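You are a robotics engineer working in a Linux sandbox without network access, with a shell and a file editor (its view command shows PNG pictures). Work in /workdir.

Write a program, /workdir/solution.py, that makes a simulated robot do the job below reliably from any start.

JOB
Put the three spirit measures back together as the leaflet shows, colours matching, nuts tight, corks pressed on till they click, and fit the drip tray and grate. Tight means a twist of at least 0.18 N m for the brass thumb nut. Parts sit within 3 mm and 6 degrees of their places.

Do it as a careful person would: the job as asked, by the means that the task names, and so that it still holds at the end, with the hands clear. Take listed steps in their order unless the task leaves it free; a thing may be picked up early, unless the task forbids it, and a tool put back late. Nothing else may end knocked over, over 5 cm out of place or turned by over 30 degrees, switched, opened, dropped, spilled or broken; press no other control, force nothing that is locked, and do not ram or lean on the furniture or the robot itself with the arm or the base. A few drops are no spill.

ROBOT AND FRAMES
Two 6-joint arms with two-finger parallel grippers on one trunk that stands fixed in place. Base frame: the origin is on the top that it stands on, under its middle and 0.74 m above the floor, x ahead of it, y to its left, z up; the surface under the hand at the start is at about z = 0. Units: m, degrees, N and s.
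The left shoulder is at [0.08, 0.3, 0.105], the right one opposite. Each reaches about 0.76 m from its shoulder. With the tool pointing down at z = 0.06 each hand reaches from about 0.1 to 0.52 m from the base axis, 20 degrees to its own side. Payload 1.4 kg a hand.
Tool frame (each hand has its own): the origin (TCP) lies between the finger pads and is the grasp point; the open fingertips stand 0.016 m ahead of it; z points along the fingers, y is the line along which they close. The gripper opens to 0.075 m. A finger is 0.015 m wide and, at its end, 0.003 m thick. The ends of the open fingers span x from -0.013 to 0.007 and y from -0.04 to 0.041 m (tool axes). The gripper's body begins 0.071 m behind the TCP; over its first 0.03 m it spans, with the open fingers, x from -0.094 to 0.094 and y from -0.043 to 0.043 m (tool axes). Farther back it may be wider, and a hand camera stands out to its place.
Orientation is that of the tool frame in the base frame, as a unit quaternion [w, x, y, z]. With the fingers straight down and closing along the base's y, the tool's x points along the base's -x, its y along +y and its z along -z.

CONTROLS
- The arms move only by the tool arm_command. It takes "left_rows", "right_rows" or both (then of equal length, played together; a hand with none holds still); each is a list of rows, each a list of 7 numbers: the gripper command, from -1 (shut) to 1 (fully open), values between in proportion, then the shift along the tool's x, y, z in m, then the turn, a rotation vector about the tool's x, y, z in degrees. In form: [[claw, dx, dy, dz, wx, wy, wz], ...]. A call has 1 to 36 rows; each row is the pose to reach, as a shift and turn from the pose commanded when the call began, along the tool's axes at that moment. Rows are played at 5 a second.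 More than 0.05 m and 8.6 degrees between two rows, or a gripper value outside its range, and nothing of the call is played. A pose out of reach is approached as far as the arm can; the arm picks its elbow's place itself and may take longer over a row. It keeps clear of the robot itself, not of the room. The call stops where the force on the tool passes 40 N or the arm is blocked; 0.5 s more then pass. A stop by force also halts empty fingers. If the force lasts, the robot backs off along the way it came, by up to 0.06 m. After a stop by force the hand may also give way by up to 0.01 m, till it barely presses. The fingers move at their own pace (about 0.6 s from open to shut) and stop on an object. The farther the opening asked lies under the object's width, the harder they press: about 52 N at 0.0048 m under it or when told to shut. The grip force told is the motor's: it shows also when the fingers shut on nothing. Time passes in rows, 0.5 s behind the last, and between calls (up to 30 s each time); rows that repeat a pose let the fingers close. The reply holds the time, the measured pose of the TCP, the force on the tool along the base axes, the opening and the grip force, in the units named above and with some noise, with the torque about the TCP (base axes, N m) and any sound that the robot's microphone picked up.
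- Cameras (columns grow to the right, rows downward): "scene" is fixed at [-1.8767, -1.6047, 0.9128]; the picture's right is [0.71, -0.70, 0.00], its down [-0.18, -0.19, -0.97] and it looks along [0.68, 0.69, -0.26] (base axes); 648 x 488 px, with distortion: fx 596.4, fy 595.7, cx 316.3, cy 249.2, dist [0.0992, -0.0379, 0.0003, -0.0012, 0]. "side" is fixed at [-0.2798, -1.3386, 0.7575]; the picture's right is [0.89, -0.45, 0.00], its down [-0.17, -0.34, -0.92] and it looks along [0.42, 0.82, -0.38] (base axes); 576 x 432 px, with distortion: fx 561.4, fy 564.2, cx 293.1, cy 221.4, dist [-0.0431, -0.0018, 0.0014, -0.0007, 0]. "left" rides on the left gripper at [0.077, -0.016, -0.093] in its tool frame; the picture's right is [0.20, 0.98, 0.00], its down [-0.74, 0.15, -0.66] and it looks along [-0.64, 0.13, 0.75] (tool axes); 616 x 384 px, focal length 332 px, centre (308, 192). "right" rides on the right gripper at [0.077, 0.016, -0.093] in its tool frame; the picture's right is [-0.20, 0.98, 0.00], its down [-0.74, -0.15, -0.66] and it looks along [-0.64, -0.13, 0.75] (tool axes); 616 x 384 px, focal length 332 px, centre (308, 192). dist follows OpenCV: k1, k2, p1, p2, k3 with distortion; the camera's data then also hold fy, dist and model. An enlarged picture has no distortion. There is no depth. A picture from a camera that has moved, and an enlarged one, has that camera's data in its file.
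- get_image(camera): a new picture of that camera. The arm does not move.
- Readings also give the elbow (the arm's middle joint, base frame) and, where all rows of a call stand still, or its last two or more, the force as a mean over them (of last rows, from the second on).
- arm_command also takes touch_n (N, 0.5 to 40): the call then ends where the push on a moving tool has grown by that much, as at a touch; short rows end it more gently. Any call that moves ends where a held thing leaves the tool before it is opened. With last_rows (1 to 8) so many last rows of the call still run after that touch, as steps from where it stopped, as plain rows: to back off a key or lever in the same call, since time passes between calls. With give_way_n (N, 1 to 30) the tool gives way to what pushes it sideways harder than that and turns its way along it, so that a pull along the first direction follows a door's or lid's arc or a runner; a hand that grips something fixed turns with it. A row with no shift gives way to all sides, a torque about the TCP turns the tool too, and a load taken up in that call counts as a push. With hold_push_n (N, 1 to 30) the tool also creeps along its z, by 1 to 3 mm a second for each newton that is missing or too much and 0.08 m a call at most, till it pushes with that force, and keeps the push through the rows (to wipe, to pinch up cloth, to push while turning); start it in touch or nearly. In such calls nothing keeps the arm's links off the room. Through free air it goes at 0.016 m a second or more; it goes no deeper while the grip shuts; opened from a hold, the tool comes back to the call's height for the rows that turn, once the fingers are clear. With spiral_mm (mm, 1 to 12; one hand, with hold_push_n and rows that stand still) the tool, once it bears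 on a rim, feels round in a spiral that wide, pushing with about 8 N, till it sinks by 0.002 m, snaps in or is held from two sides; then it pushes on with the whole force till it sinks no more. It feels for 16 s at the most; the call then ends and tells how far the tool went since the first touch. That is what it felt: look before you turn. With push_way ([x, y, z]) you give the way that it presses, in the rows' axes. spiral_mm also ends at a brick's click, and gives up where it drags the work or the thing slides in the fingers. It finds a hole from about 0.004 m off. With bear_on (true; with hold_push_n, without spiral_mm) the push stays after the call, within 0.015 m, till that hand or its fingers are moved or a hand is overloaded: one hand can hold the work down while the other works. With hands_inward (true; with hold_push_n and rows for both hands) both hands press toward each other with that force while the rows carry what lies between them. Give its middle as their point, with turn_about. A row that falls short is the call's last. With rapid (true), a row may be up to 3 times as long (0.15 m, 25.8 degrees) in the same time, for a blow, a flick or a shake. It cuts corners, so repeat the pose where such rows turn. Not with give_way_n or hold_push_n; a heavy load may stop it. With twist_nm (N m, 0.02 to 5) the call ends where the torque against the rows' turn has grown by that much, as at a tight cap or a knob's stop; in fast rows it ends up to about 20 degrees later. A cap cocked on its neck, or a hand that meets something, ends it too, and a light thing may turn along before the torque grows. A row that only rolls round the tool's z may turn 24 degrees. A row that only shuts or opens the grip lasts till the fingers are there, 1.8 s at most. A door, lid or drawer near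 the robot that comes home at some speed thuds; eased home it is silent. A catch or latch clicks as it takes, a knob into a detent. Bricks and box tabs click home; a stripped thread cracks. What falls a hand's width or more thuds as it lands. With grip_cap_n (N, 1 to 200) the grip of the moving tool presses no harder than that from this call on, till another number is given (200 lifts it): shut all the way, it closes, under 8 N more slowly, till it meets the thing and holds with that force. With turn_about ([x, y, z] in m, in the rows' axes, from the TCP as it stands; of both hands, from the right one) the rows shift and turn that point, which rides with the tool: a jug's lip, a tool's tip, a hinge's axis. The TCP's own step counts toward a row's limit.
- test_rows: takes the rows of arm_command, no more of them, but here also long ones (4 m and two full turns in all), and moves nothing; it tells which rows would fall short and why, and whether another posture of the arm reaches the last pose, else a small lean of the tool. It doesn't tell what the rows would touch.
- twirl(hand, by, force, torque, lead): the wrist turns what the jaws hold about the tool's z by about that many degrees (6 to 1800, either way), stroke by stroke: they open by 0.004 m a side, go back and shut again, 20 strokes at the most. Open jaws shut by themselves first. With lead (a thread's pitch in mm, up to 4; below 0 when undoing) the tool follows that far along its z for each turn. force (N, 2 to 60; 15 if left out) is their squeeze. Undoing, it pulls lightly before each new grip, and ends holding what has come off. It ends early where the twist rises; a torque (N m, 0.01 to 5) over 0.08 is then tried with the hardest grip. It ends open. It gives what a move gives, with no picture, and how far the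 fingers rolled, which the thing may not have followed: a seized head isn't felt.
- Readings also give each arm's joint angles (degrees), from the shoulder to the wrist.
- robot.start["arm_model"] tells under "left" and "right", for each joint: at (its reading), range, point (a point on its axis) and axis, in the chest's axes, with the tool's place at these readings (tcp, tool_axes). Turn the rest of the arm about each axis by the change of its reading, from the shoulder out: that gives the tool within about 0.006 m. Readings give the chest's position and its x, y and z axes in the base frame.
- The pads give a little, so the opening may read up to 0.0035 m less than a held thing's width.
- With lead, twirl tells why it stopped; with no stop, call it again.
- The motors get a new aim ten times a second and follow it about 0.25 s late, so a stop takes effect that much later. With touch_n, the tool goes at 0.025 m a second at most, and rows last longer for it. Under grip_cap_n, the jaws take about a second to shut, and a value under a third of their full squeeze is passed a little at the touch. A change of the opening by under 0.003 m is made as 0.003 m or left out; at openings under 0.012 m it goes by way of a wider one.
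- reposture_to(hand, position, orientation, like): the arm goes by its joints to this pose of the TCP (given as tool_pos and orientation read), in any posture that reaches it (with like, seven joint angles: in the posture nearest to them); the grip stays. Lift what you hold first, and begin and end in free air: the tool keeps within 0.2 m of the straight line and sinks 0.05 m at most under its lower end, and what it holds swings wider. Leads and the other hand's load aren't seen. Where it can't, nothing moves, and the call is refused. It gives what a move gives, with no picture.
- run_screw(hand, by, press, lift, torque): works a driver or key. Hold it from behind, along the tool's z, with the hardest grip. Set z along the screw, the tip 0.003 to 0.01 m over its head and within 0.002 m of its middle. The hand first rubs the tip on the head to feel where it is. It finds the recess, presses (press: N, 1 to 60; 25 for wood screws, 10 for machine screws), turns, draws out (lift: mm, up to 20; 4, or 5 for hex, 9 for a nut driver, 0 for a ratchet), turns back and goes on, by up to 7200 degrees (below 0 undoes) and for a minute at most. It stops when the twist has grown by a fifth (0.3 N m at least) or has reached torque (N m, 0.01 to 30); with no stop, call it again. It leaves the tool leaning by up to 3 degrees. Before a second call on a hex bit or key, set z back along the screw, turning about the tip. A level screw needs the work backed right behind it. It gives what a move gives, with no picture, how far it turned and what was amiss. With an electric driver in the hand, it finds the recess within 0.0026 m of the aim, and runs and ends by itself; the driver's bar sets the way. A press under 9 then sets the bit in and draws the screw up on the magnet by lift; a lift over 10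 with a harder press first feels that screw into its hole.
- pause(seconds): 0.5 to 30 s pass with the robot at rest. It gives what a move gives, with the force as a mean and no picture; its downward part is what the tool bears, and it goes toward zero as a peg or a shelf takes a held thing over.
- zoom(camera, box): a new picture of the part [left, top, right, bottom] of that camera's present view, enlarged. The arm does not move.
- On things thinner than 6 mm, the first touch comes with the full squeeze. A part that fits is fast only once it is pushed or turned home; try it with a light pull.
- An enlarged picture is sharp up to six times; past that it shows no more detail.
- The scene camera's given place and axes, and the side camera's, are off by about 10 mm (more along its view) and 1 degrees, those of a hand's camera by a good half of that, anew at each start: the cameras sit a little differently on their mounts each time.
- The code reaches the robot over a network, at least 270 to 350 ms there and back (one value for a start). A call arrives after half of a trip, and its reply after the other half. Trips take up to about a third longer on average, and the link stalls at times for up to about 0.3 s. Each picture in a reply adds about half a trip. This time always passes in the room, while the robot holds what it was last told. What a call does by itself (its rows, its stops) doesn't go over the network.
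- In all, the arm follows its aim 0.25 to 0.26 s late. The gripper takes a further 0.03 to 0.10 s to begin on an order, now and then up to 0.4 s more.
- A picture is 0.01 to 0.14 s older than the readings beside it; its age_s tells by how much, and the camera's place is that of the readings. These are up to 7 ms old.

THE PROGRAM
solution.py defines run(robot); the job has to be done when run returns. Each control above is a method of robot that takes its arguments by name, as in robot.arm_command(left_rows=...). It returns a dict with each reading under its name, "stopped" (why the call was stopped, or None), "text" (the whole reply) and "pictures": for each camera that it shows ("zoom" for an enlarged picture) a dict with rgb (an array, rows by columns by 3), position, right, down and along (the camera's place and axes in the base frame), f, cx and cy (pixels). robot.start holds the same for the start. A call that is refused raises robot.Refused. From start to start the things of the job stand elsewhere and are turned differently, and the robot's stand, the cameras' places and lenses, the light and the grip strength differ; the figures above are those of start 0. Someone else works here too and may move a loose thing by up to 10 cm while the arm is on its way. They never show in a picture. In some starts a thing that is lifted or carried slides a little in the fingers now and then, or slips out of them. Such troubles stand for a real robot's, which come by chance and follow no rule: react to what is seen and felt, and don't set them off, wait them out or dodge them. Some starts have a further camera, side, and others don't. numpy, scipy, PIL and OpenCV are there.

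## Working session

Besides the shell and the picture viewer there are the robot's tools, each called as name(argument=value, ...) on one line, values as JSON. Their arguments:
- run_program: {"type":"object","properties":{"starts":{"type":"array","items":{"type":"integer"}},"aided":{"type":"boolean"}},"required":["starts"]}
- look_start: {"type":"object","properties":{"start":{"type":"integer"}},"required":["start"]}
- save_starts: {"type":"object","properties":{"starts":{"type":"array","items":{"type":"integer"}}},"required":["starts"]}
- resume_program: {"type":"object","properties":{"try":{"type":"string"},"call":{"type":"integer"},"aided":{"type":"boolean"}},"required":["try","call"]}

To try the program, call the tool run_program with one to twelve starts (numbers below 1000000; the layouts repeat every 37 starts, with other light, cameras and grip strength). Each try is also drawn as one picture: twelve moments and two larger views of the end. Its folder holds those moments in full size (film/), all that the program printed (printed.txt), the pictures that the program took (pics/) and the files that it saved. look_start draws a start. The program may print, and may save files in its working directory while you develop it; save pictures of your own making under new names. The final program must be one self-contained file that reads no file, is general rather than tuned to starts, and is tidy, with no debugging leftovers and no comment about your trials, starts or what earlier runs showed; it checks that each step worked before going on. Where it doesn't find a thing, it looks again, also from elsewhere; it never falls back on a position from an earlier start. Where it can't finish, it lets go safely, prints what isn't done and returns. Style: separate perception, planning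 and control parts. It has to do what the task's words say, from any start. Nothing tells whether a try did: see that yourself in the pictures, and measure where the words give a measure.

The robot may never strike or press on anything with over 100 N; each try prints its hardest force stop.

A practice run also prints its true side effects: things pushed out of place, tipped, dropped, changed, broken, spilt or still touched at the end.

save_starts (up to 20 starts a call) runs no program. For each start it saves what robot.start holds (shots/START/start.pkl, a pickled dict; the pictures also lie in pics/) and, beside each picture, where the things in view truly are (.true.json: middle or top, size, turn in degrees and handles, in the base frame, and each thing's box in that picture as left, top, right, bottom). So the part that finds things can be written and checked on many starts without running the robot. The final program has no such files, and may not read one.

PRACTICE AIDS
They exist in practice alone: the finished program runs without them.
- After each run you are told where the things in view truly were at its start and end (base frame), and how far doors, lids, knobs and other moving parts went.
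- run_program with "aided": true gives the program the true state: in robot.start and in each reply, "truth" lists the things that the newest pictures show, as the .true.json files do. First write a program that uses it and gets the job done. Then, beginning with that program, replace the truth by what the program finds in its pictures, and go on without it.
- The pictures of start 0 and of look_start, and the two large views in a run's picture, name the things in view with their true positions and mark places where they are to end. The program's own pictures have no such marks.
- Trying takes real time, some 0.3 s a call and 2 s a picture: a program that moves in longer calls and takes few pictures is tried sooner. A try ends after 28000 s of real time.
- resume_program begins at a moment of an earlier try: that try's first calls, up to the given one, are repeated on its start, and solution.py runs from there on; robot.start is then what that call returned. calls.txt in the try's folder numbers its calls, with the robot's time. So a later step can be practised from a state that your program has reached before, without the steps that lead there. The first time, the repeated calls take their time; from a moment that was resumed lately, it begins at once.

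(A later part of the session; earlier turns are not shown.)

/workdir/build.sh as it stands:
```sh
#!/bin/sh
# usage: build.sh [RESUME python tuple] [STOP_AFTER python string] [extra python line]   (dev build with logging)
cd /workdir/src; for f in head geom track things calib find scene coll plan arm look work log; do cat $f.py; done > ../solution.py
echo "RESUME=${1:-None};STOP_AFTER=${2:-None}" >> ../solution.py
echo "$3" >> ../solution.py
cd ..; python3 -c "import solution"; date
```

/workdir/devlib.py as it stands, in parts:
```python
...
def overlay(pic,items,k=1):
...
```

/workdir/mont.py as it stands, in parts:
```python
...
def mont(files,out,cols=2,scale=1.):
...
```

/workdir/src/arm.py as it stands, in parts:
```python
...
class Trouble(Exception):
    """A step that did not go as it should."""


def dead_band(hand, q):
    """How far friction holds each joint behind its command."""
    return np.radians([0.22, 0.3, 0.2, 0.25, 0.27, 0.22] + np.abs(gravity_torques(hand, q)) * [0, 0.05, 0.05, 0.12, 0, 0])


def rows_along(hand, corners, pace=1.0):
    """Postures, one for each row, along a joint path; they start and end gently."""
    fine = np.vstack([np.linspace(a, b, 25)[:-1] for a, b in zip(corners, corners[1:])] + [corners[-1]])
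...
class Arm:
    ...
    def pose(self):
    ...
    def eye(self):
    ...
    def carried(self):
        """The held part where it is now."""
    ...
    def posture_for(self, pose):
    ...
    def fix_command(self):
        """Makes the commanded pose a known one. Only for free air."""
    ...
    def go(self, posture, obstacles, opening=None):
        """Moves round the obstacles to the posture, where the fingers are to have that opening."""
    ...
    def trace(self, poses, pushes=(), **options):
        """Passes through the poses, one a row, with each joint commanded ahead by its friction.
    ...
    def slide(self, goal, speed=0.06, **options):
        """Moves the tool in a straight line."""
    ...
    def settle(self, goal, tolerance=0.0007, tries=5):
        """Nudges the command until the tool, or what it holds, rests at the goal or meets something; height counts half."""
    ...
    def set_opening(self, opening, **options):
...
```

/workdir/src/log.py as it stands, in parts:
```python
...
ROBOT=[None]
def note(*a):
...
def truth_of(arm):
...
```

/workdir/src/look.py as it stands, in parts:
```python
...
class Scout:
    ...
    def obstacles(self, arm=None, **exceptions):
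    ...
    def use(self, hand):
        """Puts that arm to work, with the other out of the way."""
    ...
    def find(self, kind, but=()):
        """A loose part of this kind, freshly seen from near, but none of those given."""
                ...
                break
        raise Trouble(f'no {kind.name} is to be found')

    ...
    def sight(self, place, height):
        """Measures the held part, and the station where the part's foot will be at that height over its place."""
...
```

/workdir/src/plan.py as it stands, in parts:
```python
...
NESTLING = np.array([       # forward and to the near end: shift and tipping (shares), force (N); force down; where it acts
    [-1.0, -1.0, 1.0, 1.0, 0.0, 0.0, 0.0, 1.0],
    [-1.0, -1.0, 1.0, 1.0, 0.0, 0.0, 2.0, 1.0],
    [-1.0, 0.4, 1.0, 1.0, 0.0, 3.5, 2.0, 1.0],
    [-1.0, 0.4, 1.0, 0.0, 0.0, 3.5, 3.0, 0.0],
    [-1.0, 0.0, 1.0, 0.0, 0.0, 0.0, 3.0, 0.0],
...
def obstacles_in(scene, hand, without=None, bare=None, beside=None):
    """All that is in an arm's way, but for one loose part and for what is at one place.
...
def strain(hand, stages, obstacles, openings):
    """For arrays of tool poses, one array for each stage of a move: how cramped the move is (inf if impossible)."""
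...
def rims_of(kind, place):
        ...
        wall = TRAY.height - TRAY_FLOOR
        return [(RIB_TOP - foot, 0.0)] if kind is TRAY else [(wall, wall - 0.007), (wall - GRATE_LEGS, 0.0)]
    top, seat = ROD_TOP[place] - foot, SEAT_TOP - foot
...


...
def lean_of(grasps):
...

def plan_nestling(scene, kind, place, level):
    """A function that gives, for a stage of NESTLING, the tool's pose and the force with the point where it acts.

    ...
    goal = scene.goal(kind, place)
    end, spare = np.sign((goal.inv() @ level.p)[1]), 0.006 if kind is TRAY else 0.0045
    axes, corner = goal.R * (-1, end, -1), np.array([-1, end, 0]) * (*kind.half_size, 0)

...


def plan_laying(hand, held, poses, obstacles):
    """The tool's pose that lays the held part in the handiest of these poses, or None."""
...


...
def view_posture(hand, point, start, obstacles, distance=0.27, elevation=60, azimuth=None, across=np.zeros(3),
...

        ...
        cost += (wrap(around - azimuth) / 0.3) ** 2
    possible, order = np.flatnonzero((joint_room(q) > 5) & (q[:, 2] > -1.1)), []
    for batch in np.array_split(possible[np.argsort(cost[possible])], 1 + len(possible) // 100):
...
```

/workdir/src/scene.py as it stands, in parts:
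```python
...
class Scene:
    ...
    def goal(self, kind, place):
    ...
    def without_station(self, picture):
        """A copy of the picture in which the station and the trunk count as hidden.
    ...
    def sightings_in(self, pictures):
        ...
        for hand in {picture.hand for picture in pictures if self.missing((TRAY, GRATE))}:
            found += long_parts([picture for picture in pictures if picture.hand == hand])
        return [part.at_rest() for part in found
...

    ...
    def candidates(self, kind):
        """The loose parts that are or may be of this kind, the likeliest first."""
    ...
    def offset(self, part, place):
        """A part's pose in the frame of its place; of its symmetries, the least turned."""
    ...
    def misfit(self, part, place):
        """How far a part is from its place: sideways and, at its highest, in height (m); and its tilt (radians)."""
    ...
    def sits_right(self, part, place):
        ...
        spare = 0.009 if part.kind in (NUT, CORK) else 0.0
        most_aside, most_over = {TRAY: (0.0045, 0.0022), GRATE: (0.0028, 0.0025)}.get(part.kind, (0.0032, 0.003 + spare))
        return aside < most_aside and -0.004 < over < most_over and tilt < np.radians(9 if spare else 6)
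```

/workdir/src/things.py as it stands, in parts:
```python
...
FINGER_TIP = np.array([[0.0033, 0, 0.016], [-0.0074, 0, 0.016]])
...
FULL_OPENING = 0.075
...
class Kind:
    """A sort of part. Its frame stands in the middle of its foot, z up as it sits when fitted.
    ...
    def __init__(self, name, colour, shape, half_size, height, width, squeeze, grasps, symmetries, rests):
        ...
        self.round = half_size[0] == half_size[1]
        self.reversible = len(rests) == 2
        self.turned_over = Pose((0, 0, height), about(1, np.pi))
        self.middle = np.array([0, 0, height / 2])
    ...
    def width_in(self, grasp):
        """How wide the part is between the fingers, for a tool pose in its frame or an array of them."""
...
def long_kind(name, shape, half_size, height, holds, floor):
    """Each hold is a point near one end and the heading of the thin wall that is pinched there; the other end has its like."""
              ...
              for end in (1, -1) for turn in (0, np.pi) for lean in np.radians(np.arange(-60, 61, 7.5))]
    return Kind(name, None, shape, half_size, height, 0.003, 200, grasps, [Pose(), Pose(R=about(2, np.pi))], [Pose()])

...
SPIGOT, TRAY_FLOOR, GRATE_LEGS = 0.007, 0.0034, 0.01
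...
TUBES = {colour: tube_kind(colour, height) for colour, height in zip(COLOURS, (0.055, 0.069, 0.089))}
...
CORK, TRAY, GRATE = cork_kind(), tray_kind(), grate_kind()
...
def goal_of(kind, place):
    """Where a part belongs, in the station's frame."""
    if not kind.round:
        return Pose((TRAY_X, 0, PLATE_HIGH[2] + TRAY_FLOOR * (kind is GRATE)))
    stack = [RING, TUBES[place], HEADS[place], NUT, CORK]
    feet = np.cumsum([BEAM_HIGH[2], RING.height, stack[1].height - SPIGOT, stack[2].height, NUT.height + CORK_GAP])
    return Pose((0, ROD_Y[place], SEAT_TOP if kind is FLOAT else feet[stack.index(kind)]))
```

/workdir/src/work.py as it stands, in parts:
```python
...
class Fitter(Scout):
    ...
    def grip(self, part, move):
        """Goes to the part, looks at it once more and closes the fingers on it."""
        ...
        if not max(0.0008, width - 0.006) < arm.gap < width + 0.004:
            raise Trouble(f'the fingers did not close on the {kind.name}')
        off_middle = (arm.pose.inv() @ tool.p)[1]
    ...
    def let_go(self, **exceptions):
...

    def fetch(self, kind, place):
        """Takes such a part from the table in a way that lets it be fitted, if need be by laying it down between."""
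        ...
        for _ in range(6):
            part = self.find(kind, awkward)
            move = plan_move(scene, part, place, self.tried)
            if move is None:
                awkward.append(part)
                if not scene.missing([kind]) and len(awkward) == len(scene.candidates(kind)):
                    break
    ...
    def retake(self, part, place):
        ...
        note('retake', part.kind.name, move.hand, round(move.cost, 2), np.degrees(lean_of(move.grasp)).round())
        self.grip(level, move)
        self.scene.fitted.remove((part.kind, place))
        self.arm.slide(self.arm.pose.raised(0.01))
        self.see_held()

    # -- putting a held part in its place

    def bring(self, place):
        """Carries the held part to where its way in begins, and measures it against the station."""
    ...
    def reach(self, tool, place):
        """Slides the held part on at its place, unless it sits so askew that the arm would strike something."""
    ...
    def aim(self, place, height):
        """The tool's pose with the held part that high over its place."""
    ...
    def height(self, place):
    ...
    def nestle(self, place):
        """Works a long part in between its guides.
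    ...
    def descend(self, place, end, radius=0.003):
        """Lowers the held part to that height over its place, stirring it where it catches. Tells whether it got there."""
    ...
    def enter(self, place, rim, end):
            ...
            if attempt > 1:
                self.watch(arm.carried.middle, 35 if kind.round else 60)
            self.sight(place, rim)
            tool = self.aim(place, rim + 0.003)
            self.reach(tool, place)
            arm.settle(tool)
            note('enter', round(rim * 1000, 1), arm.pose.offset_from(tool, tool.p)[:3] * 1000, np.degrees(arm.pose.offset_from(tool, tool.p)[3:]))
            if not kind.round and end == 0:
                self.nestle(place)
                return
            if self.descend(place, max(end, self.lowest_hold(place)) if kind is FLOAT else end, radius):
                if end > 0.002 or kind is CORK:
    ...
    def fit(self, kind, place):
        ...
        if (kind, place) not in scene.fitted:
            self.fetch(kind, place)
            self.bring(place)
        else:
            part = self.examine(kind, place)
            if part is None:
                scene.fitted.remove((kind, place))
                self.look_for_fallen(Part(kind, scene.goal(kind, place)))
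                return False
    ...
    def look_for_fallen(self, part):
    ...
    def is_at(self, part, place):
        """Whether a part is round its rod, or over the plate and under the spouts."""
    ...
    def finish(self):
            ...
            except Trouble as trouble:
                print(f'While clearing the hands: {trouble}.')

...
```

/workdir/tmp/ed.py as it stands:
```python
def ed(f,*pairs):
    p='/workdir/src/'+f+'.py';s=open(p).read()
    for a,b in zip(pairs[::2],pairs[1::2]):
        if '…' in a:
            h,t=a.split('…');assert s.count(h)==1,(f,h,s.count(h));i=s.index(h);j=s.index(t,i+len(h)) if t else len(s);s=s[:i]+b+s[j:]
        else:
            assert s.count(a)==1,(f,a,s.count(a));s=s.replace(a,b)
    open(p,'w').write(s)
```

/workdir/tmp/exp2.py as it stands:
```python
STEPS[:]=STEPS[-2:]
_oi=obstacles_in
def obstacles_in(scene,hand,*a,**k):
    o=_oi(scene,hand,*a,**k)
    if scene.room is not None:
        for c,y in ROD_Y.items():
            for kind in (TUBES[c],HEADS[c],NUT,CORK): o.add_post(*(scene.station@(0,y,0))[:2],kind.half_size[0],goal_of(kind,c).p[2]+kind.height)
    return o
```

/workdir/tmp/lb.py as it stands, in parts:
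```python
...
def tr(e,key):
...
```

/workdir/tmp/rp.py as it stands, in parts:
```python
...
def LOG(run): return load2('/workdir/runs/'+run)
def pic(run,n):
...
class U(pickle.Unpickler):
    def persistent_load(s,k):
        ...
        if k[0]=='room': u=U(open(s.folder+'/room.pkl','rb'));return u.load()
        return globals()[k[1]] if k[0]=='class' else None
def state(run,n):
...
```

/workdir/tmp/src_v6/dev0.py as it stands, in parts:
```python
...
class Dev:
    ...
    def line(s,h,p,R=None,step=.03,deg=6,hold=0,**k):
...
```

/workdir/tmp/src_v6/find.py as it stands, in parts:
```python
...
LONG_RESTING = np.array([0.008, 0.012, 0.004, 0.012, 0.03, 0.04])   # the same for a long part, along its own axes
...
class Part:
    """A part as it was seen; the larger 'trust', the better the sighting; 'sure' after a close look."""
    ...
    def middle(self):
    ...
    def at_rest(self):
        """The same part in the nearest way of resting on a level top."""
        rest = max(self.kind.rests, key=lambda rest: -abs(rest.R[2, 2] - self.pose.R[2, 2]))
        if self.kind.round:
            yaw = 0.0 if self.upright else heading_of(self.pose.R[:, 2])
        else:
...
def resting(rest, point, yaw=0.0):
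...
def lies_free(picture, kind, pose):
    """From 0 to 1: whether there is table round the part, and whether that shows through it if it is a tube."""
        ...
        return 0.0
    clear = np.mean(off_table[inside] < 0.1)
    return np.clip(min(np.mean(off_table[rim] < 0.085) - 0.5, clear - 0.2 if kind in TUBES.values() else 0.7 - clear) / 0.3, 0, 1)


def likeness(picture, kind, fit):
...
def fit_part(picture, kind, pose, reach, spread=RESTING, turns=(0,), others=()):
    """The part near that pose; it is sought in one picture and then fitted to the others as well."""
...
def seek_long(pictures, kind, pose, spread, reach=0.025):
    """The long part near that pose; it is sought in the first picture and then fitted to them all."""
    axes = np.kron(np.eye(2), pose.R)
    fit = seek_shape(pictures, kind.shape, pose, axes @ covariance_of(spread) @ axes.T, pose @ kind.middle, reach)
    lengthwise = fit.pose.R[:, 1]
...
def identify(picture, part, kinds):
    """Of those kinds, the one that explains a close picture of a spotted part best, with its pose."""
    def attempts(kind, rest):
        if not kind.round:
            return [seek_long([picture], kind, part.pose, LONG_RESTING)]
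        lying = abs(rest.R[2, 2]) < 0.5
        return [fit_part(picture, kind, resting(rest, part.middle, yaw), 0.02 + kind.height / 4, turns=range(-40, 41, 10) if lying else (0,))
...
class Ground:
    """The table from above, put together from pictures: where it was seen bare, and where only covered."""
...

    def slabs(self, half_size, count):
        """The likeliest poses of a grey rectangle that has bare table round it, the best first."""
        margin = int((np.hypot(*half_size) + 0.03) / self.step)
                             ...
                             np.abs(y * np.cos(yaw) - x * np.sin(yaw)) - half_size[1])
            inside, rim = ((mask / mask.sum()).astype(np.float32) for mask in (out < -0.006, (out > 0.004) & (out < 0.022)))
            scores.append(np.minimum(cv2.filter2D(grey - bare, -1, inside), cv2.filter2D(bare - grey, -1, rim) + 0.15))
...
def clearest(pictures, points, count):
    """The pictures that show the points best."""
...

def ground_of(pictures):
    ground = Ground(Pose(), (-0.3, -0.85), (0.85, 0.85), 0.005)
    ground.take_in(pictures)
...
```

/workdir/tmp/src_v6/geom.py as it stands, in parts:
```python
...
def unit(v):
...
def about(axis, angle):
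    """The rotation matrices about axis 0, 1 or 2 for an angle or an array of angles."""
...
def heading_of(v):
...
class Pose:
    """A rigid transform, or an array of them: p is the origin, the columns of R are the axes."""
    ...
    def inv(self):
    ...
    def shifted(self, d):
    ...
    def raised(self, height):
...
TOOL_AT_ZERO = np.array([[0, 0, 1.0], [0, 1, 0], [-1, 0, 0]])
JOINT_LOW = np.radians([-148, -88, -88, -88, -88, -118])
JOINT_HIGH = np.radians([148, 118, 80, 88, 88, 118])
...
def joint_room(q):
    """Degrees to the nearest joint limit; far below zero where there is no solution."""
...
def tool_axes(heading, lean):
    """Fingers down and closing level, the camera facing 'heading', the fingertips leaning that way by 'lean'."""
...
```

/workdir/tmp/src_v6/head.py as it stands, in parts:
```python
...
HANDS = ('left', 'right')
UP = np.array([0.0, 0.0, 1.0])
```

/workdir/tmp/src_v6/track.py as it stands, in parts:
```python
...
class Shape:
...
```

```bash
cd /workdir/tmp; cat > e33.py <<'EOF'
from ed import ed
ed('geom',"[-148, -88, -88, -88, -88, -118]","[-148, -88, -74, -88, -88, -118]")
ed('scene',"{TRAY: (0.0045, 0.0022), GRATE: (0.0028, 0.0025)}","{TRAY: (0.004, 0.0024), GRATE: (0.0028, 0.0022)}")
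ed('things',"        self.reversible = len(rests) == 2\n","        self.reversible = self.round and len(rests) == 2\n",
"    return Kind(name, None, shape, half_size, height, 0.003, 200, grasps, [Pose(), Pose(R=about(2, np.pi))], [Pose()])",
"    rests = [Pose(), Pose((-height / 2, 0, half_size[0]), about(1, np.pi / 2))]\n    return Kind(name, None, shape, half_size, height, 0.003, 200, grasps, [Pose(), Pose(R=about(2, np.pi))], rests)",
"    for y in np.add.outer((-0.1006, 0, 0.1006), (-0.0019, 0.0019)).ravel():…    return long_kind('grate'",'''    for y in (-0.1006, 0, 0.1006):
        shape.box((-0.0225, y - 0.0019, 0), (0.0225, y + 0.0019, GRATE_LEGS), step=0.004, weight=0.4)
        for side in (1, -1):
            shape.line((-0.021, y + side * 0.0019, GRATE_LEGS), (0.021, y + side * 0.0019, GRATE_LEGS), step=0.003)
''')
ed('find',"        if self.kind.round:\n            yaw = 0.0 if…        R = about(2, yaw)",'''        if not self.upright:
            yaw = heading_of(self.pose.R[:, 2])
        else:
            yaw = 0.0 if self.kind.round else heading_of(self.pose.R[:, 0])
''',
"            return [seek_long([picture], kind, part.pose, LONG_RESTING)]\n",'''            poses = [resting(rest, part.middle, heading_of(part.length) + turn) for turn in (np.pi / 2, -np.pi / 2)]
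            return [seek_long([picture], kind, pose, LONG_RESTING) for pose in poses[:1 if rest is kind.rests[0] else 2]]
''',
"    axes = np.kron(np.eye(2), pose.R)\n    fit = seek_shape","    axes = np.kron(np.eye(2), about(2, heading_of(pose.R[:, 1]) - np.pi / 2))\n    fit = seek_shape",
"    def slabs(self, half_size, count):\n        \"\"\"The likeliest poses of a grey rectangle that has bare table round it, the best first.\"\"\"",
"    def slabs(self, half_size, count, border=0.006):\n        \"\"\"The likeliest poses of a rectangle that is grey inside its border and has bare table round it, the best first.\"\"\"",
"(out < -0.006, ","(out < -border, ",
"def ground_of(pictures):\n    ground = Ground(Pose(), ","def ground_of(pictures, level=0.0):\n    ground = Ground(Pose(level * UP), ",
"def long_parts(pictures):…\n\nclass Room",'''def long_parts(pictures, toppled):
    """The tray and the grate, as far as the pictures show them. Those given as toppled are also sought on their edges."""
    def best(picture, options):
        part = max((fit_part(picture, kind, pose, 0.02, turns=range(-8, 9, 2)) for kind, pose in options), key=lambda part: part.trust)
        part.trust *= picture.shows(picture.project(part.pose @ part.kind.cells)).mean() * lies_free(picture, part.kind, part.pose)
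        return part

    found = [best(picture, [(TRAY, slab), (GRATE, slab)]) for slab in ground_of(pictures).slabs((0.025, 0.108), 4)
             for picture in clearest(pictures, slab @ (TRAY.cells * (1.3, 1.1, 1)), 2)]
    for kind, picture in itertools.product(toppled, pictures):
        found += [best(picture, [(kind, resting(kind.rests[1], slab.p, heading_of(slab.R[:, 0]) + turn)) for turn in (0, np.pi)])
                  for slab in ground_of([picture], kind.half_size[0]).slabs((0.025, 0.108), 2, 0.022)]
    return [part for part in found if part.trust > 0.45]
''')
ed('scene',"long_parts([picture for picture in pictures if picture.hand == hand])","long_parts([picture for picture in pictures if picture.hand == hand], self.fallen & {TRAY, GRATE})")
ed('plan',"def plan_nestling(scene, kind, place, level):","def plan_nestling(scene, kind, place, level, spare):",
"    end, spare = np.sign((goal.inv() @ level.p)[1]), 0.006 if kind is TRAY else 0.0045","    end = np.sign((goal.inv() @ level.p)[1])",
"[(wall, wall - 0.007), (wall - GRATE_LEGS, 0.0)]","[(wall, wall - GRATE_LEGS), (wall - GRATE_LEGS, 0.0)]",
"(joint_room(q) > 5) & (q[:, 2] > -1.1)","(joint_room(q) > 5) & (q[:, 2] > -1.1)",
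"def plan_laying(",'''def plan_tipping(scene, part):
    """For a long part that stands on its edge: a hand, and the poses in which its shut fingertips push it back on its foot."""
    options, up = [], unit(part.pose.R[:, 2] * (1, 1, 0))
    for hand, along in itertools.product(HANDS, (0, 0.025, -0.025)):
        turn, lean = np.radians(np.mgrid[-180:180:15, -30:46:15].reshape(2, -1))
        edge = (part.middle + along * part.length) * (1, 1, 0) + (2 * part.kind.half_size[0] - 0.011) * UP
        tools = Pose(np.tile(edge, (len(lean), 1)), tool_axes(turn, lean)) @ Pose(-FINGER_TIP.mean(0))
        stages = [tools.shifted(out * up + high * UP) for out, high in ((0.03, 0.04), (0.03, 0), (-0.028, 0), (-0.028, 0.04))]
        cost = strain(hand, stages, obstacles_in(scene, hand, part), 0.0) + lean ** 2 + (tools.R[:, :, 0] @ up) ** 2
        options.append((cost.min(), hand, [stage[cost.argmin()] for stage in stages]))
    cost, hand, tools = min(options, key=lambda option: option[0])
    return (hand, tools) if np.isfinite(cost) else (None, None)


def plan_laying(''')
ed('work',"    def fetch(self, kind, place):",'''    def tip_over(self, part):
        """Pushes a long part that stands on its edge back onto its foot."""
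        hand, tools = plan_tipping(self.scene, part)
        if hand is None:
            raise Trouble(f'neither hand can tip the {part.kind.name} back')
        arm = self.use(hand)
        arm.go(arm.posture_for(tools[0]), self.obstacles(), 0)
        for tool in tools[1:]:
            arm.slide(tool, 0.04)
        self.scene.loose.remove(part)
        self.look_for_fallen(part)

    def fetch(self, kind, place):''',
"            part = self.find(kind, awkward)\n","            part = self.find(kind, awkward)\n            if not kind.round and not part.upright:\n                self.tip_over(part)\n                continue\n",
"    def nestle(self, place):…    def descend(",'''    def nestle(self, place, rim, end):
        """Works a long part down between its guides, from that height over its place to 'end'.

        One corner goes down first and is pushed against the guide at that end; then the front edge goes down and
        is pushed against the guides in front; then the back edge goes down. The grate's legs need the front only."""
        arm, kind = self.arm, self.arm.held.kind
        stages, spare = (NESTLING[4:], 0.008) if end > 0 else (NESTLING, 0.006 if kind is TRAY else 0.0045)
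        stage = plan_nestling(self.scene, kind, place, self.aim(place, 0), spare)
        over, under = (stage(stages[0], height)[0] for height in (rim + 0.003, end - 0.005 * (end == 0)))
        self.reach(over, place)
        arm.settle(over, 0.0015, 3)
        arm.slide(under, 0.02)
        landed = arm.pose.p[2] - stage(stages[0], 0)[0].p[2]
        rows = [stage(values, landed - 0.0015) for before, after in zip(stages, stages[1:]) for values in np.linspace(before, after, 5)[1:]]
        note('  landed', round(landed * 1000, 1), truth_of(arm))
        arm.trace([row[0] for row in rows], [row[1:] for row in rows])
        note('  nestled', round(self.height(place) * 1000, 1), truth_of(arm))
        if kind is GRATE and end == 0:
            self.sight(place, 0)
            note('  seated', self.scene.offset(arm.carried, place).p * 1000, np.array(self.scene.misfit(arm.carried, place)) * (1000, 1000, 57.3))
            arm.settle(self.aim(place, self.height(place)), 0.001, 2)

''',
"            tool = self.aim(place, rim + 0.003)\n","            if not kind.round:\n                return self.nestle(place, rim, end)\n            tool = self.aim(place, rim + 0.003)\n",
"            if not kind.round and end == 0:\n                self.nestle(place)\n                return\n","",
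"arm.carried.middle, 35 if kind.round else 60)","arm.carried.middle, 35)",
"        self.grip(level, move)\n        self.scene.fitted.remove((part.kind, place))\n",
'''        try:
            self.grip(level, move)
        except Missed:
            if part.trust < 0.55:
                self.scene.fitted.remove((part.kind, place))
            raise
        self.scene.fitted.remove((part.kind, place))
''',
"raise Trouble(f'the fingers did not close on the {kind.name}')","raise Missed(f'the fingers did not close on the {kind.name}')",
"            self.fetch(kind, place)\n            self.bring(place)\n",'''            try:
                self.fetch(kind, place)
            except NotFound:
                scene.fitted.append((kind, place))      # it may have fallen into its place
                raise
            self.bring(place)
''',
"        if self.is_at(part, place):…            arm.held = None",'''        lost = arm.gap < max(0.0008, kind.width_in(arm.held.pose.inv()) - 0.007) or 'left the tool' in arm.reply['text']
        if self.is_at(part, place) or lost and scene.misfit(part, place)[0] < 0.07:
            if (kind, place) not in scene.fitted:
                scene.fitted.append((kind, place))
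            self.let_go(bare=place)
        elif lost:
''',
"            print(f'While clearing","            print(f'While clearing")
ed('arm','''    """A step that did not go as it should."""\n''','''    """A step that did not go as it should."""


class NotFound(Trouble):
    """A part that is nowhere on the table."""


class Missed(Trouble):
    """A grip that did not get its part."""
''')
ed('look',"raise Trouble(f'no {kind.name} is to be found')","raise NotFound(f'no {kind.name} is to be found')")
EOF
python3 e33.py; cat > v4.py <<'EOF'
from rp import *
from dims import tr
run='031_start47';L=LOG(run);W=state(run,129);S=W.scene;S.fallen={GRATE}
for n in range(146,203):
    e=L[n-1]
    if e['name']=='get_image' and tr(e,'grate'):
        p=S.without_station(pic(run,n));parts=long_parts([p],{GRATE})
        print(n,[(q.kind.name,q.middle.round(3),q.pose.R[:,2].round(1),round(q.trust,2)) for q in parts],[s.p.round(2) for s in ground_of([p],.023).slabs((.025,.108),2,.022)])
        if n==146:
            q=Part(GRATE,resting(GRATE.rests[1],(.481,-.365),np.radians(-20)));r=identify(p,q,[GRATE]);print('ident',r.middle,r.pose.R[:,2],r.trust)
            mont([overlay(p,[(GRATE.shape,r.pose)],2)],'/workdir/tmp/m.png',1,1)
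EOF
sed -i "s/return globals()\[k\[1\]\] if k\[0\]=='class' else None/return globals()[k[1].lstrip('_')] if k[0]=='class' else None/" rp.py; time python3 v4.py | cut -c1-200
```

```text
146 [] [array([ 0.47, -0.39,  0.02]), array([ 0.5 , -0.29,  0.02])]
ident [ 0.4684 -0.3826  0.014 ] [ 0.9352 -0.3541  0.    ] 0.7090092663349377
149 [] [array([ 0.55, -0.19,  0.02])]
152 [] [array([ 0.49, -0.35,  0.02]), array([ 0.57, -0.3 ,  0.02])]
156 [] [array([0.09, 0.4 , 0.02]), array([0.07, 0.57, 0.02])]
158 [] [array([0.05, 0.39, 0.02])]
160 [] [array([-0.08, -0.26,  0.02]), array([-0.08, -0.36,  0.02])]
162 [] [array([-0.05, -0.22,  0.02]), array([-0.04,  0.18,  0.02])]
166 [] [array([-0.02, -0.33,  0.02])]
168 [] [array([ 0.05, -0.39,  0.02]), array([-0.1 , -0.51,  0.02])]
170 [] [array([ 0.01, -0.22,  0.02]), array([ 0.04, -0.39,  0.02])]
172 [] [array([-0.05, -0.1 ,  0.02]), array([-0.07, -0.2 ,  0.02])]
175 [] [array([0.53, 0.5 , 0.02]), array([0.04, 0.2 , 0.02])]
177 [] [array([0.54, 0.41, 0.02]), array([ 0.02, -0.2 ,  0.02])]
179 [] [array([ 0.62, -0.22,  0.02]), array([0.5 , 0.16, 0.02])]
181 [] [array([-0.08, -0.45,  0.02]), array([0.05, 0.21, 0.02])]
183 [] [array([0.39, 0.52, 0.02]), array([0.52, 0.5 , 0.02])]
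185 [] [array([-0.05,  0.84,  0.02]), array([0.38, 0.55, 0.02])]
187 [] [array([0.04, 0.59, 0.02]), array([-0.06,  0.84,  0.02])]
190 [] [array([ 0.47, -0.4 ,  0.02]), array([ 0.54, -0.29,  0.02])]
192 [] [array([ 0.49, -0.35,  0.02]), array([ 0.55, -0.27,  0.02])]
194 [] [array([0.53, 0.51, 0.02]), array([ 0.31, -0.02,  0.02])]
196 [] [array([ 0.04, -0.21,  0.02]), array([0.09, 0.55, 0.02])]
198 [] [array([ 0.46, -0.4 ,  0.02]), array([ 0.54, -0.74,  0.02])]
200 [] [array([ 0.46, -0.4 ,  0.02]), array([ 0.53, -0.48,  0.02])]
202 [] [array([ 0.16, -0.73,  0.02]), array([ 0.03, -0.39,  0.02])]
real	0m46.704s
user	0m55.154s
sys	0m0.267s
```

```bash
cd /workdir/tmp; cat > v4.py <<'EOF'
from rp import *
from dims import tr
run='031_start47';L=LOG(run);W=state(run,129);S=W.scene;S.fallen={GRATE};kind=GRATE
for n in (146,149,152,179,190,192,198,200,156,160,175):
    p=S.without_station(pic(run,n))
    for slab in ground_of([p],.023).slabs((.025,.108),2,.022):
        o=[]
        for turn in (0,np.pi):
            pose=resting(kind.rests[1],slab.p,heading_of(slab.R[:,0])+turn)
            for q in (fit_part(p,kind,pose,.02,turns=range(-8,9,2)),seek_long([p],kind,pose,LONG_RESTING*(1,2,1,1,1,2),.03)):
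                o.append('%s %.2f*%.2f*%.2f'%(q.middle[:2].round(2),q.trust,p.shows(p.project(q.pose@kind.cells)).mean(),lies_free(p,kind,q.pose)))
        print(n,round(np.degrees(heading_of(slab.R[:,1])))%180,*o)
EOF
time python3 v4.py | cut -c1-200
```

```text
146 70 [ 0.46 -0.4 ] 0.44*1.00*0.13 [ 0.47 -0.39] 0.61*1.00*0.10 [ 0.47 -0.38] 0.65*1.00*0.11 [ 0.47 -0.38] 0.66*1.00*0.14
146 70 [ 0.49 -0.31] 0.42*0.77*0.00 [ 0.49 -0.33] 0.62*0.83*0.00 [ 0.5 -0.3] 0.53*0.69*0.00 [ 0.5 -0.3] 0.59*0.69*0.00
149 94 [ 0.55 -0.2 ] 0.28*0.71*0.02 [ 0.53 -0.21] 0.20*0.78*0.06 [ 0.54 -0.2 ] 0.24*0.77*0.54 [ 0.55 -0.22] 0.29*0.74*0.26
152 70 [ 0.48 -0.35] 0.37*0.45*0.00 [ 0.49 -0.36] 0.36*0.46*0.00 [ 0.47 -0.38] 0.52*0.29*0.21 [ 0.47 -0.38] 0.69*0.31*0.24
152 78 [ 0.56 -0.31] 0.32*0.62*1.00 [ 0.56 -0.31] 0.35*0.62*1.00 [ 0.56 -0.31] 0.37*0.64*0.30 [ 0.55 -0.31] 0.32*0.71*0.10
179 2 [ 0.63 -0.22] 0.33*1.00*0.72 [ 0.63 -0.22] 0.14*1.00*0.73 [ 0.62 -0.21] 0.25*1.00*0.13 [ 0.63 -0.21] 0.04*1.00*0.10
179 174 [0.51 0.14] 0.20*0.64*0.00 [0.51 0.14] 0.02*0.62*0.00 [0.51 0.16] 0.16*0.27*1.00 [0.48 0.15] 0.04*0.45*0.81
190 74 [ 0.48 -0.38] 0.58*1.00*0.60 [ 0.47 -0.39] 0.57*1.00*0.55 [ 0.47 -0.38] 0.68*1.00*0.56 [ 0.48 -0.38] 0.66*1.00*0.63
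190 46 [ 0.54 -0.29] 0.38*1.00*0.91 [ 0.54 -0.29] 0.40*1.00*0.96 [ 0.53 -0.29] 0.39*1.00*0.42 [ 0.52 -0.29] 0.44*1.00*0.20
192 78 [ 0.49 -0.35] 0.55*0.77*0.29 [ 0.49 -0.35] 0.55*0.77*0.30 [ 0.48 -0.37] 0.62*0.63*0.55 [ 0.48 -0.37] 0.69*0.62*0.57
192 50 [ 0.54 -0.29] 0.46*0.99*0.66 [ 0.54 -0.29] 0.47*0.99*0.71 [ 0.54 -0.29] 0.46*0.96*0.00 [ 0.54 -0.29] 0.47*0.99*0.00
198 66 [ 0.47 -0.4 ] 0.50*1.00*0.52 [ 0.47 -0.39] 0.59*1.00*0.61 [ 0.47 -0.38] 0.65*1.00*0.53 [ 0.47 -0.38] 0.70*1.00*0.52
198 178 [ 0.55 -0.75] 0.34*1.00*0.00 [ 0.55 -0.75] 0.34*1.00*0.04 [ 0.54 -0.75] 0.28*1.00*0.00 [ 0.54 -0.75] 0.25*1.00*0.00
200 66 [ 0.45 -0.4 ] 0.54*0.82*0.36 [ 0.45 -0.4 ] 0.54*0.82*0.33 [ 0.45 -0.39] 0.56*0.74*0.43 [ 0.46 -0.38] 0.63*0.72*0.53
200 86 [ 0.54 -0.48] 0.50*0.44*0.89 [ 0.54 -0.48] 0.51*0.44*0.89 [ 0.53 -0.48] 0.41*0.59*0.57 [ 0.53 -0.48] 0.28*0.58*0.52
156 46 [0.1  0.41] 0.13*0.40*0.58 [0.1  0.41] 0.12*0.41*0.66 [0.08 0.39] 0.19*0.50*0.94 [0.07 0.39] 0.23*0.50*0.87
156 46 [0.08 0.58] 0.17*0.23*0.94 [0.09 0.58] 0.03*0.23*0.41 [0.09 0.57] 0.26*0.26*0.47 [0.09 0.57] 0.06*0.26*0.40
160 90 [-0.08 -0.25] 0.53*1.00*0.79 [-0.08 -0.25] 0.16*1.00*0.90 [-0.08 -0.25] 0.61*1.00*0.00 [-0.08 -0.27] 0.13*1.00*0.00
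160 90 [-0.07 -0.35] 0.33*1.00*0.15 [-0.08 -0.35] 0.06*1.00*0.46 [-0.08 -0.36] 0.64*1.00*0.00 [-0.08 -0.36] 0.16*1.00*0.00
175 10 [0.52 0.51] 0.18*0.94*0.01 [0.51 0.52] 0.06*0.91*0.00 [0.51 0.49] 0.24*0.87*0.56 [0.51 0.49] 0.11*0.86*0.56
175 46 [0.03 0.21] 0.24*0.65*0.00 [0.03 0.21] 0.23*0.65*0.00 [0.03 0.22] 0.15*0.69*0.31 [0.05 0.23] 0.19*0.79*0.71
real	0m39.968s
user	1m2.520s
sys	0m0.207s
```

```bash
cd /workdir/tmp; cat > e34.py <<'EOF'
from ed import ed
ed('find',"    clear = np.mean(off_table[inside] < 0.1)\n…\n\ndef likeness",'''    clear = np.mean(off_table[inside] < 0.1)
    filling = clear - 0.2 if kind in TUBES.values() else 1.0 if kind is GRATE and pose.R[2, 2] < 0.7 else 0.7 - clear
    return np.clip(min(np.mean(off_table[rim] < 0.085) - 0.5, filling) / 0.3, 0, 1)
''',
"    def best(picture, options):…    return [part for part in found if part.trust > 0.45]",'''    def best(picture, options):
        part = max(options, key=lambda part: part.trust)
        part.trust *= picture.shows(picture.project(part.pose @ part.kind.cells)).mean() * lies_free(picture, part.kind, part.pose)
        return part

    found = []
    for slab in ground_of(pictures).slabs((0.025, 0.108), 4):
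        for picture in clearest(pictures, slab @ (TRAY.cells * (1.3, 1.1, 1)), 2):
            found.append(best(picture, [fit_part(picture, kind, slab, 0.02, turns=range(-8, 9, 2)) for kind in (TRAY, GRATE)]))
    for kind, picture in itertools.product(toppled, pictures):
        for slab in ground_of([picture], kind.half_size[0]).slabs((0.025, 0.108), 2, 0.022):
            poses = [resting(kind.rests[1], slab.p, heading_of(slab.R[:, 0]) + turn) for turn in (0, np.pi)]
            found.append(best(picture, [seek_long([picture], kind, pose, LONG_RESTING * (1, 2, 1, 1, 1, 2), 0.03) for pose in poses]))
''')
ed('plan',"        edge = (part.middle + along * part.length) * (1, 1, 0) + (2 * part.kind.half_size[0] - 0.011) * UP\n","        edge = (part.middle + along * part.length) * (1, 1, 0) + (2 * part.kind.half_size[0] - 0.013) * UP\n",
"((0.03, 0.04), (0.03, 0), (-0.028, 0), (-0.028, 0.04))","((0.03, 0.06), (0.03, 0), (-0.028, 0), (-0.028, 0.04))")
ed('work',"        arm.go(arm.posture_for(tools[0]), self.obstacles(), 0)\n        for tool in tools[1:]:\n            arm.slide(tool, 0.04)\n",
'''        arm.go(arm.posture_for(tools[0]), self.obstacles(), FULL_OPENING)
        planned = part.pose.raised(part.kind.half_size[0] - part.middle[2])
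        seen = seek_long([arm.picture()], part.kind, planned, LONG_RESTING)
        shift = (seen.middle - planned @ part.kind.middle) * (seen.trust > 0.3)
        note('tip', shift * 1000, round(seen.trust, 2))
        arm.set_opening(0)
        for tool in tools[1:]:
            arm.slide(tool.shifted(shift), 0.04)
''')
ed('plan',"        cost = strain(hand, stages, obstacles_in(scene, hand, part), 0.0) + lean ** 2","        obstacles = obstacles_in(scene, hand, part)\n        cost = strain(hand, stages, obstacles, 0.0) + strain(hand, stages[:1], obstacles, FULL_OPENING) + lean ** 2")
EOF
python3 e34.py; cat > v4.py <<'EOF'
from rp import *
from dims import tr
run='031_start47';L=LOG(run);W=state(run,129);S=W.scene;S.fallen={GRATE}
for n in (146,149,152,179,190,192,198,200,156,160,175):
    p=S.without_station(pic(run,n));parts=long_parts([p],{GRATE})
    print(n,[(q.kind.name,q.middle.round(3),q.pose.R[:,2].round(1),round(q.trust,2)) for q in parts])
    if n==146:
        q=parts[0].at_rest();S.loose=[q];h,t=plan_tipping(S,q);print(h,[x.p for x in t],np.degrees(lean_of(t[0])),t[0].R[:,0],q.pose.R)
EOF
time python3 v4.py | cut -c1-300
cat > exp3.py <<'EOF'
exec(open('/workdir/tmp/exp2.py').read())
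_restore=restore
def restore(folder,n):
    w=_restore(folder,129);r=ROBOT[0];r.base=n
    for a in w.arms.values(): a.reply=r.start;a.opening=a.gap;a.fix_command()
    w.arm=w.arms['right'];g=w.scene.candidates(GRATE)[0];w.scene.loose.remove(g);w.look_for_fallen(g)
    return w
EOF
cd ..; ./build.sh "('031_start47',145)" None "exec(open('/workdir/tmp/exp3.py').read())"
```

```text
146 [('grate', array([ 0.468, -0.383,  0.013]), array([ 0.9, -0.4, -0. ]), np.float64(0.72))]
right [array([ 0.4895, -0.4007,  0.1064]), array([ 0.4895, -0.4007,  0.0464]), array([ 0.4352, -0.3801,  0.0464]), array([ 0.4352, -0.3801,  0.0864])] 29.999999999999993 [-0.6124 -0.6124 -0.5   ] [[ 0.      0.355   0.9349]
 [-0.      0.9349 -0.355 ]
 [-1.      0.      0.    ]]
149 []
152 []
179 []
190 [('grate', array([ 0.478, -0.378,  0.018]), array([ 0.9, -0.3, -0. ]), np.float64(0.66))]
192 []
198 [('grate', array([ 0.467, -0.383,  0.024]), array([ 0.9, -0.4, -0. ]), np.float64(0.7))]
200 [('grate', array([ 0.458, -0.378,  0.02 ]), array([ 0.9, -0.4, -0. ]), np.float64(0.45))]
156 []
160 []
175 []
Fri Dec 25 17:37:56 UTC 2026
real	0m44.616s
user	1m8.441s
sys	0m0.333s
```

resume_program(try="031_start47", call=145, aided=true)

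```text
start 47: the program ran to its end; ended at 440 s after 68 calls; force stops 0; side effects: none; picture: runs/032_start47/film.png
truly, at the start (base frame, m): orange seal ring middle [0.288, 0.065, 0.004], turned 20.0 degrees; blue float middle [0.262, 0.144, 0.009], turned -177.0 degrees; red-banded sight tube middle [0.456, 0.072, 0.028], turned -45.0 degrees; red measure head middle [0.386, -0.535, 0.01], turned -177.0 degrees; orange seal ring middle [0.203, 0.093, 0.004], turned -67.0 degrees; blue float middle [0.504, 0.293, 0.009], turned -47.0 degrees; green-banded sight tube middle [0.129, -0.035, 0.035], turned 174.0 degrees; green measure head middle [0.179, -0.11, 0.01], turned -63.0 degrees; orange seal ring middle [0.388, 0.072, 0.004], turned 177.0 degrees; yellow-banded sight tube middle [0.223, 0.233, 0.045], turned -46.0 degrees; yellow measure head middle [0.302, -0.326, 0.01], turned -38.0 degrees; black drip tray middle [0.455, 0.2, 0.009], turned 0.0 degrees; steel drip grate middle [0.461, -0.337, 0.013], turned -116.0 degrees; brass thumb nut middle [0.239, -0.325, 0.006], turned -25.0 degrees; bottle cork middle [0.188, -0.424, 0.012], turned -73.0 degrees; bottle cork middle [0.469, -0.131, 0.012], turned -155.0 degrees
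truly, at the end (base frame, m): orange seal ring middle [0.288, 0.065, 0.004], turned 20.0 degrees; blue float middle [0.262, 0.144, 0.009], turned -177.0 degrees; red-banded sight tube middle [0.456, 0.072, 0.028], turned -45.0 degrees; red measure head middle [0.386, -0.535, 0.01], turned -177.0 degrees; orange seal ring middle [0.203, 0.093, 0.004], turned -67.0 degrees; blue float middle [0.504, 0.293, 0.009], turned -47.0 degrees; green-banded sight tube middle [0.129, -0.035, 0.035], turned 174.0 degrees; green measure head middle [0.179, -0.11, 0.01], turned -63.0 degrees; orange seal ring middle [0.388, 0.072, 0.004], turned 177.0 degrees; yellow-banded sight tube middle [0.223, 0.233, 0.045], turned -46.0 degrees; yellow measure head middle [0.302, -0.326, 0.01], turned -38.0 degrees; black drip tray middle [0.274, -0.149, 0.014], turned -90.0 degrees; steel drip grate middle [0.275, -0.15, 0.022], turned -90.0 degrees; brass thumb nut middle [0.239, -0.325, 0.006], turned -25.0 degrees; bottle cork middle [0.188, -0.424, 0.012], turned -73.0 degrees; brass thumb nut middle [0.175, -0.237, 0.006], turned -11.0 degrees
t=440 calls=68
```

```bash
cd /workdir; grep -v "station\|view" runs/032_start47/notes.txt | cut -c1-150 | sed 's/  */ /g'; ./build.sh; cd tmp; timeout 550 python3 dry.py 38 2>&1 | tail -5
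```

```text
 152 inspect grate -> grate [ 0.466 -0.379 0.017] [ 0.933 -0.36 0. ] 0.74
 154 tip [ 4.5 -4. -6.3] 0.63
 164 inspect grate -> grate [ 0.439 -0.368 0.005] [0. 0. 1.] 0.8
 164 move grate right cost 2.89 lean 0.0 None
 167 take grate right [-5.7 -3.6 -0.2] 0.73
 175 gripped 0.0032 50.3 [-0.946 0.219 0.776]
 177 held grate [ 0.274 -0.04 0.286] [0.4 1.2 0.4] 0.69 180 gap 0.0032
 177 bring 3.9
 180 held grate [ 0.176 -0.089 0.312] [ 0.279 -0.229 0.016] 0.7 180 gap 0.0032
 182 held grate [ 0.8 0.1 -1.3] [ 0.126 -0.737 0.073] 0.73 176 gap 0.0032
 184 under [-0.8 -0.4 -2.5]
 186 held grate [ 0.642 -0.04 -0.913] [-0.055 -0.77 0.095] 0.77 175 gap 0.0032
 189 landed 8.1 [0.28, -0.151, 0.034] y-90 t7 [0.017, 0.052]
 190 nestled 2.3 [0.274, -0.149, 0.025] y-90 t1 [0.011, 0.04]
 192 held grate [ 0.8 0. -1.1] [ 0.189 -0.156 0.077] 0.72 176 gap 0.0032
 195 landed 2.0 [0.276, -0.154, 0.032] y-90 t8 [0.012, 0.052]
 197 nestled -1.1 [0.273, -0.15, 0.022] y-90 t0 [0.009, 0.035]
 198 held grate [ 0.518 -0.253 -0.262] [ 0.3 -1.5 -0.2] 0.71 178 gap 0.0032
 198 seated [-2. 0.9 -2.5] [2. 0.4 1.6]
 212 check grate front [0.8 1.9 1.1] [-1.002 0.028 0.997] 0.74
 212 == state grate front t=429 cpu=32
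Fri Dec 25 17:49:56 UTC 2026
start38 t 1309 calls 634 pics 204 cpu 25
```

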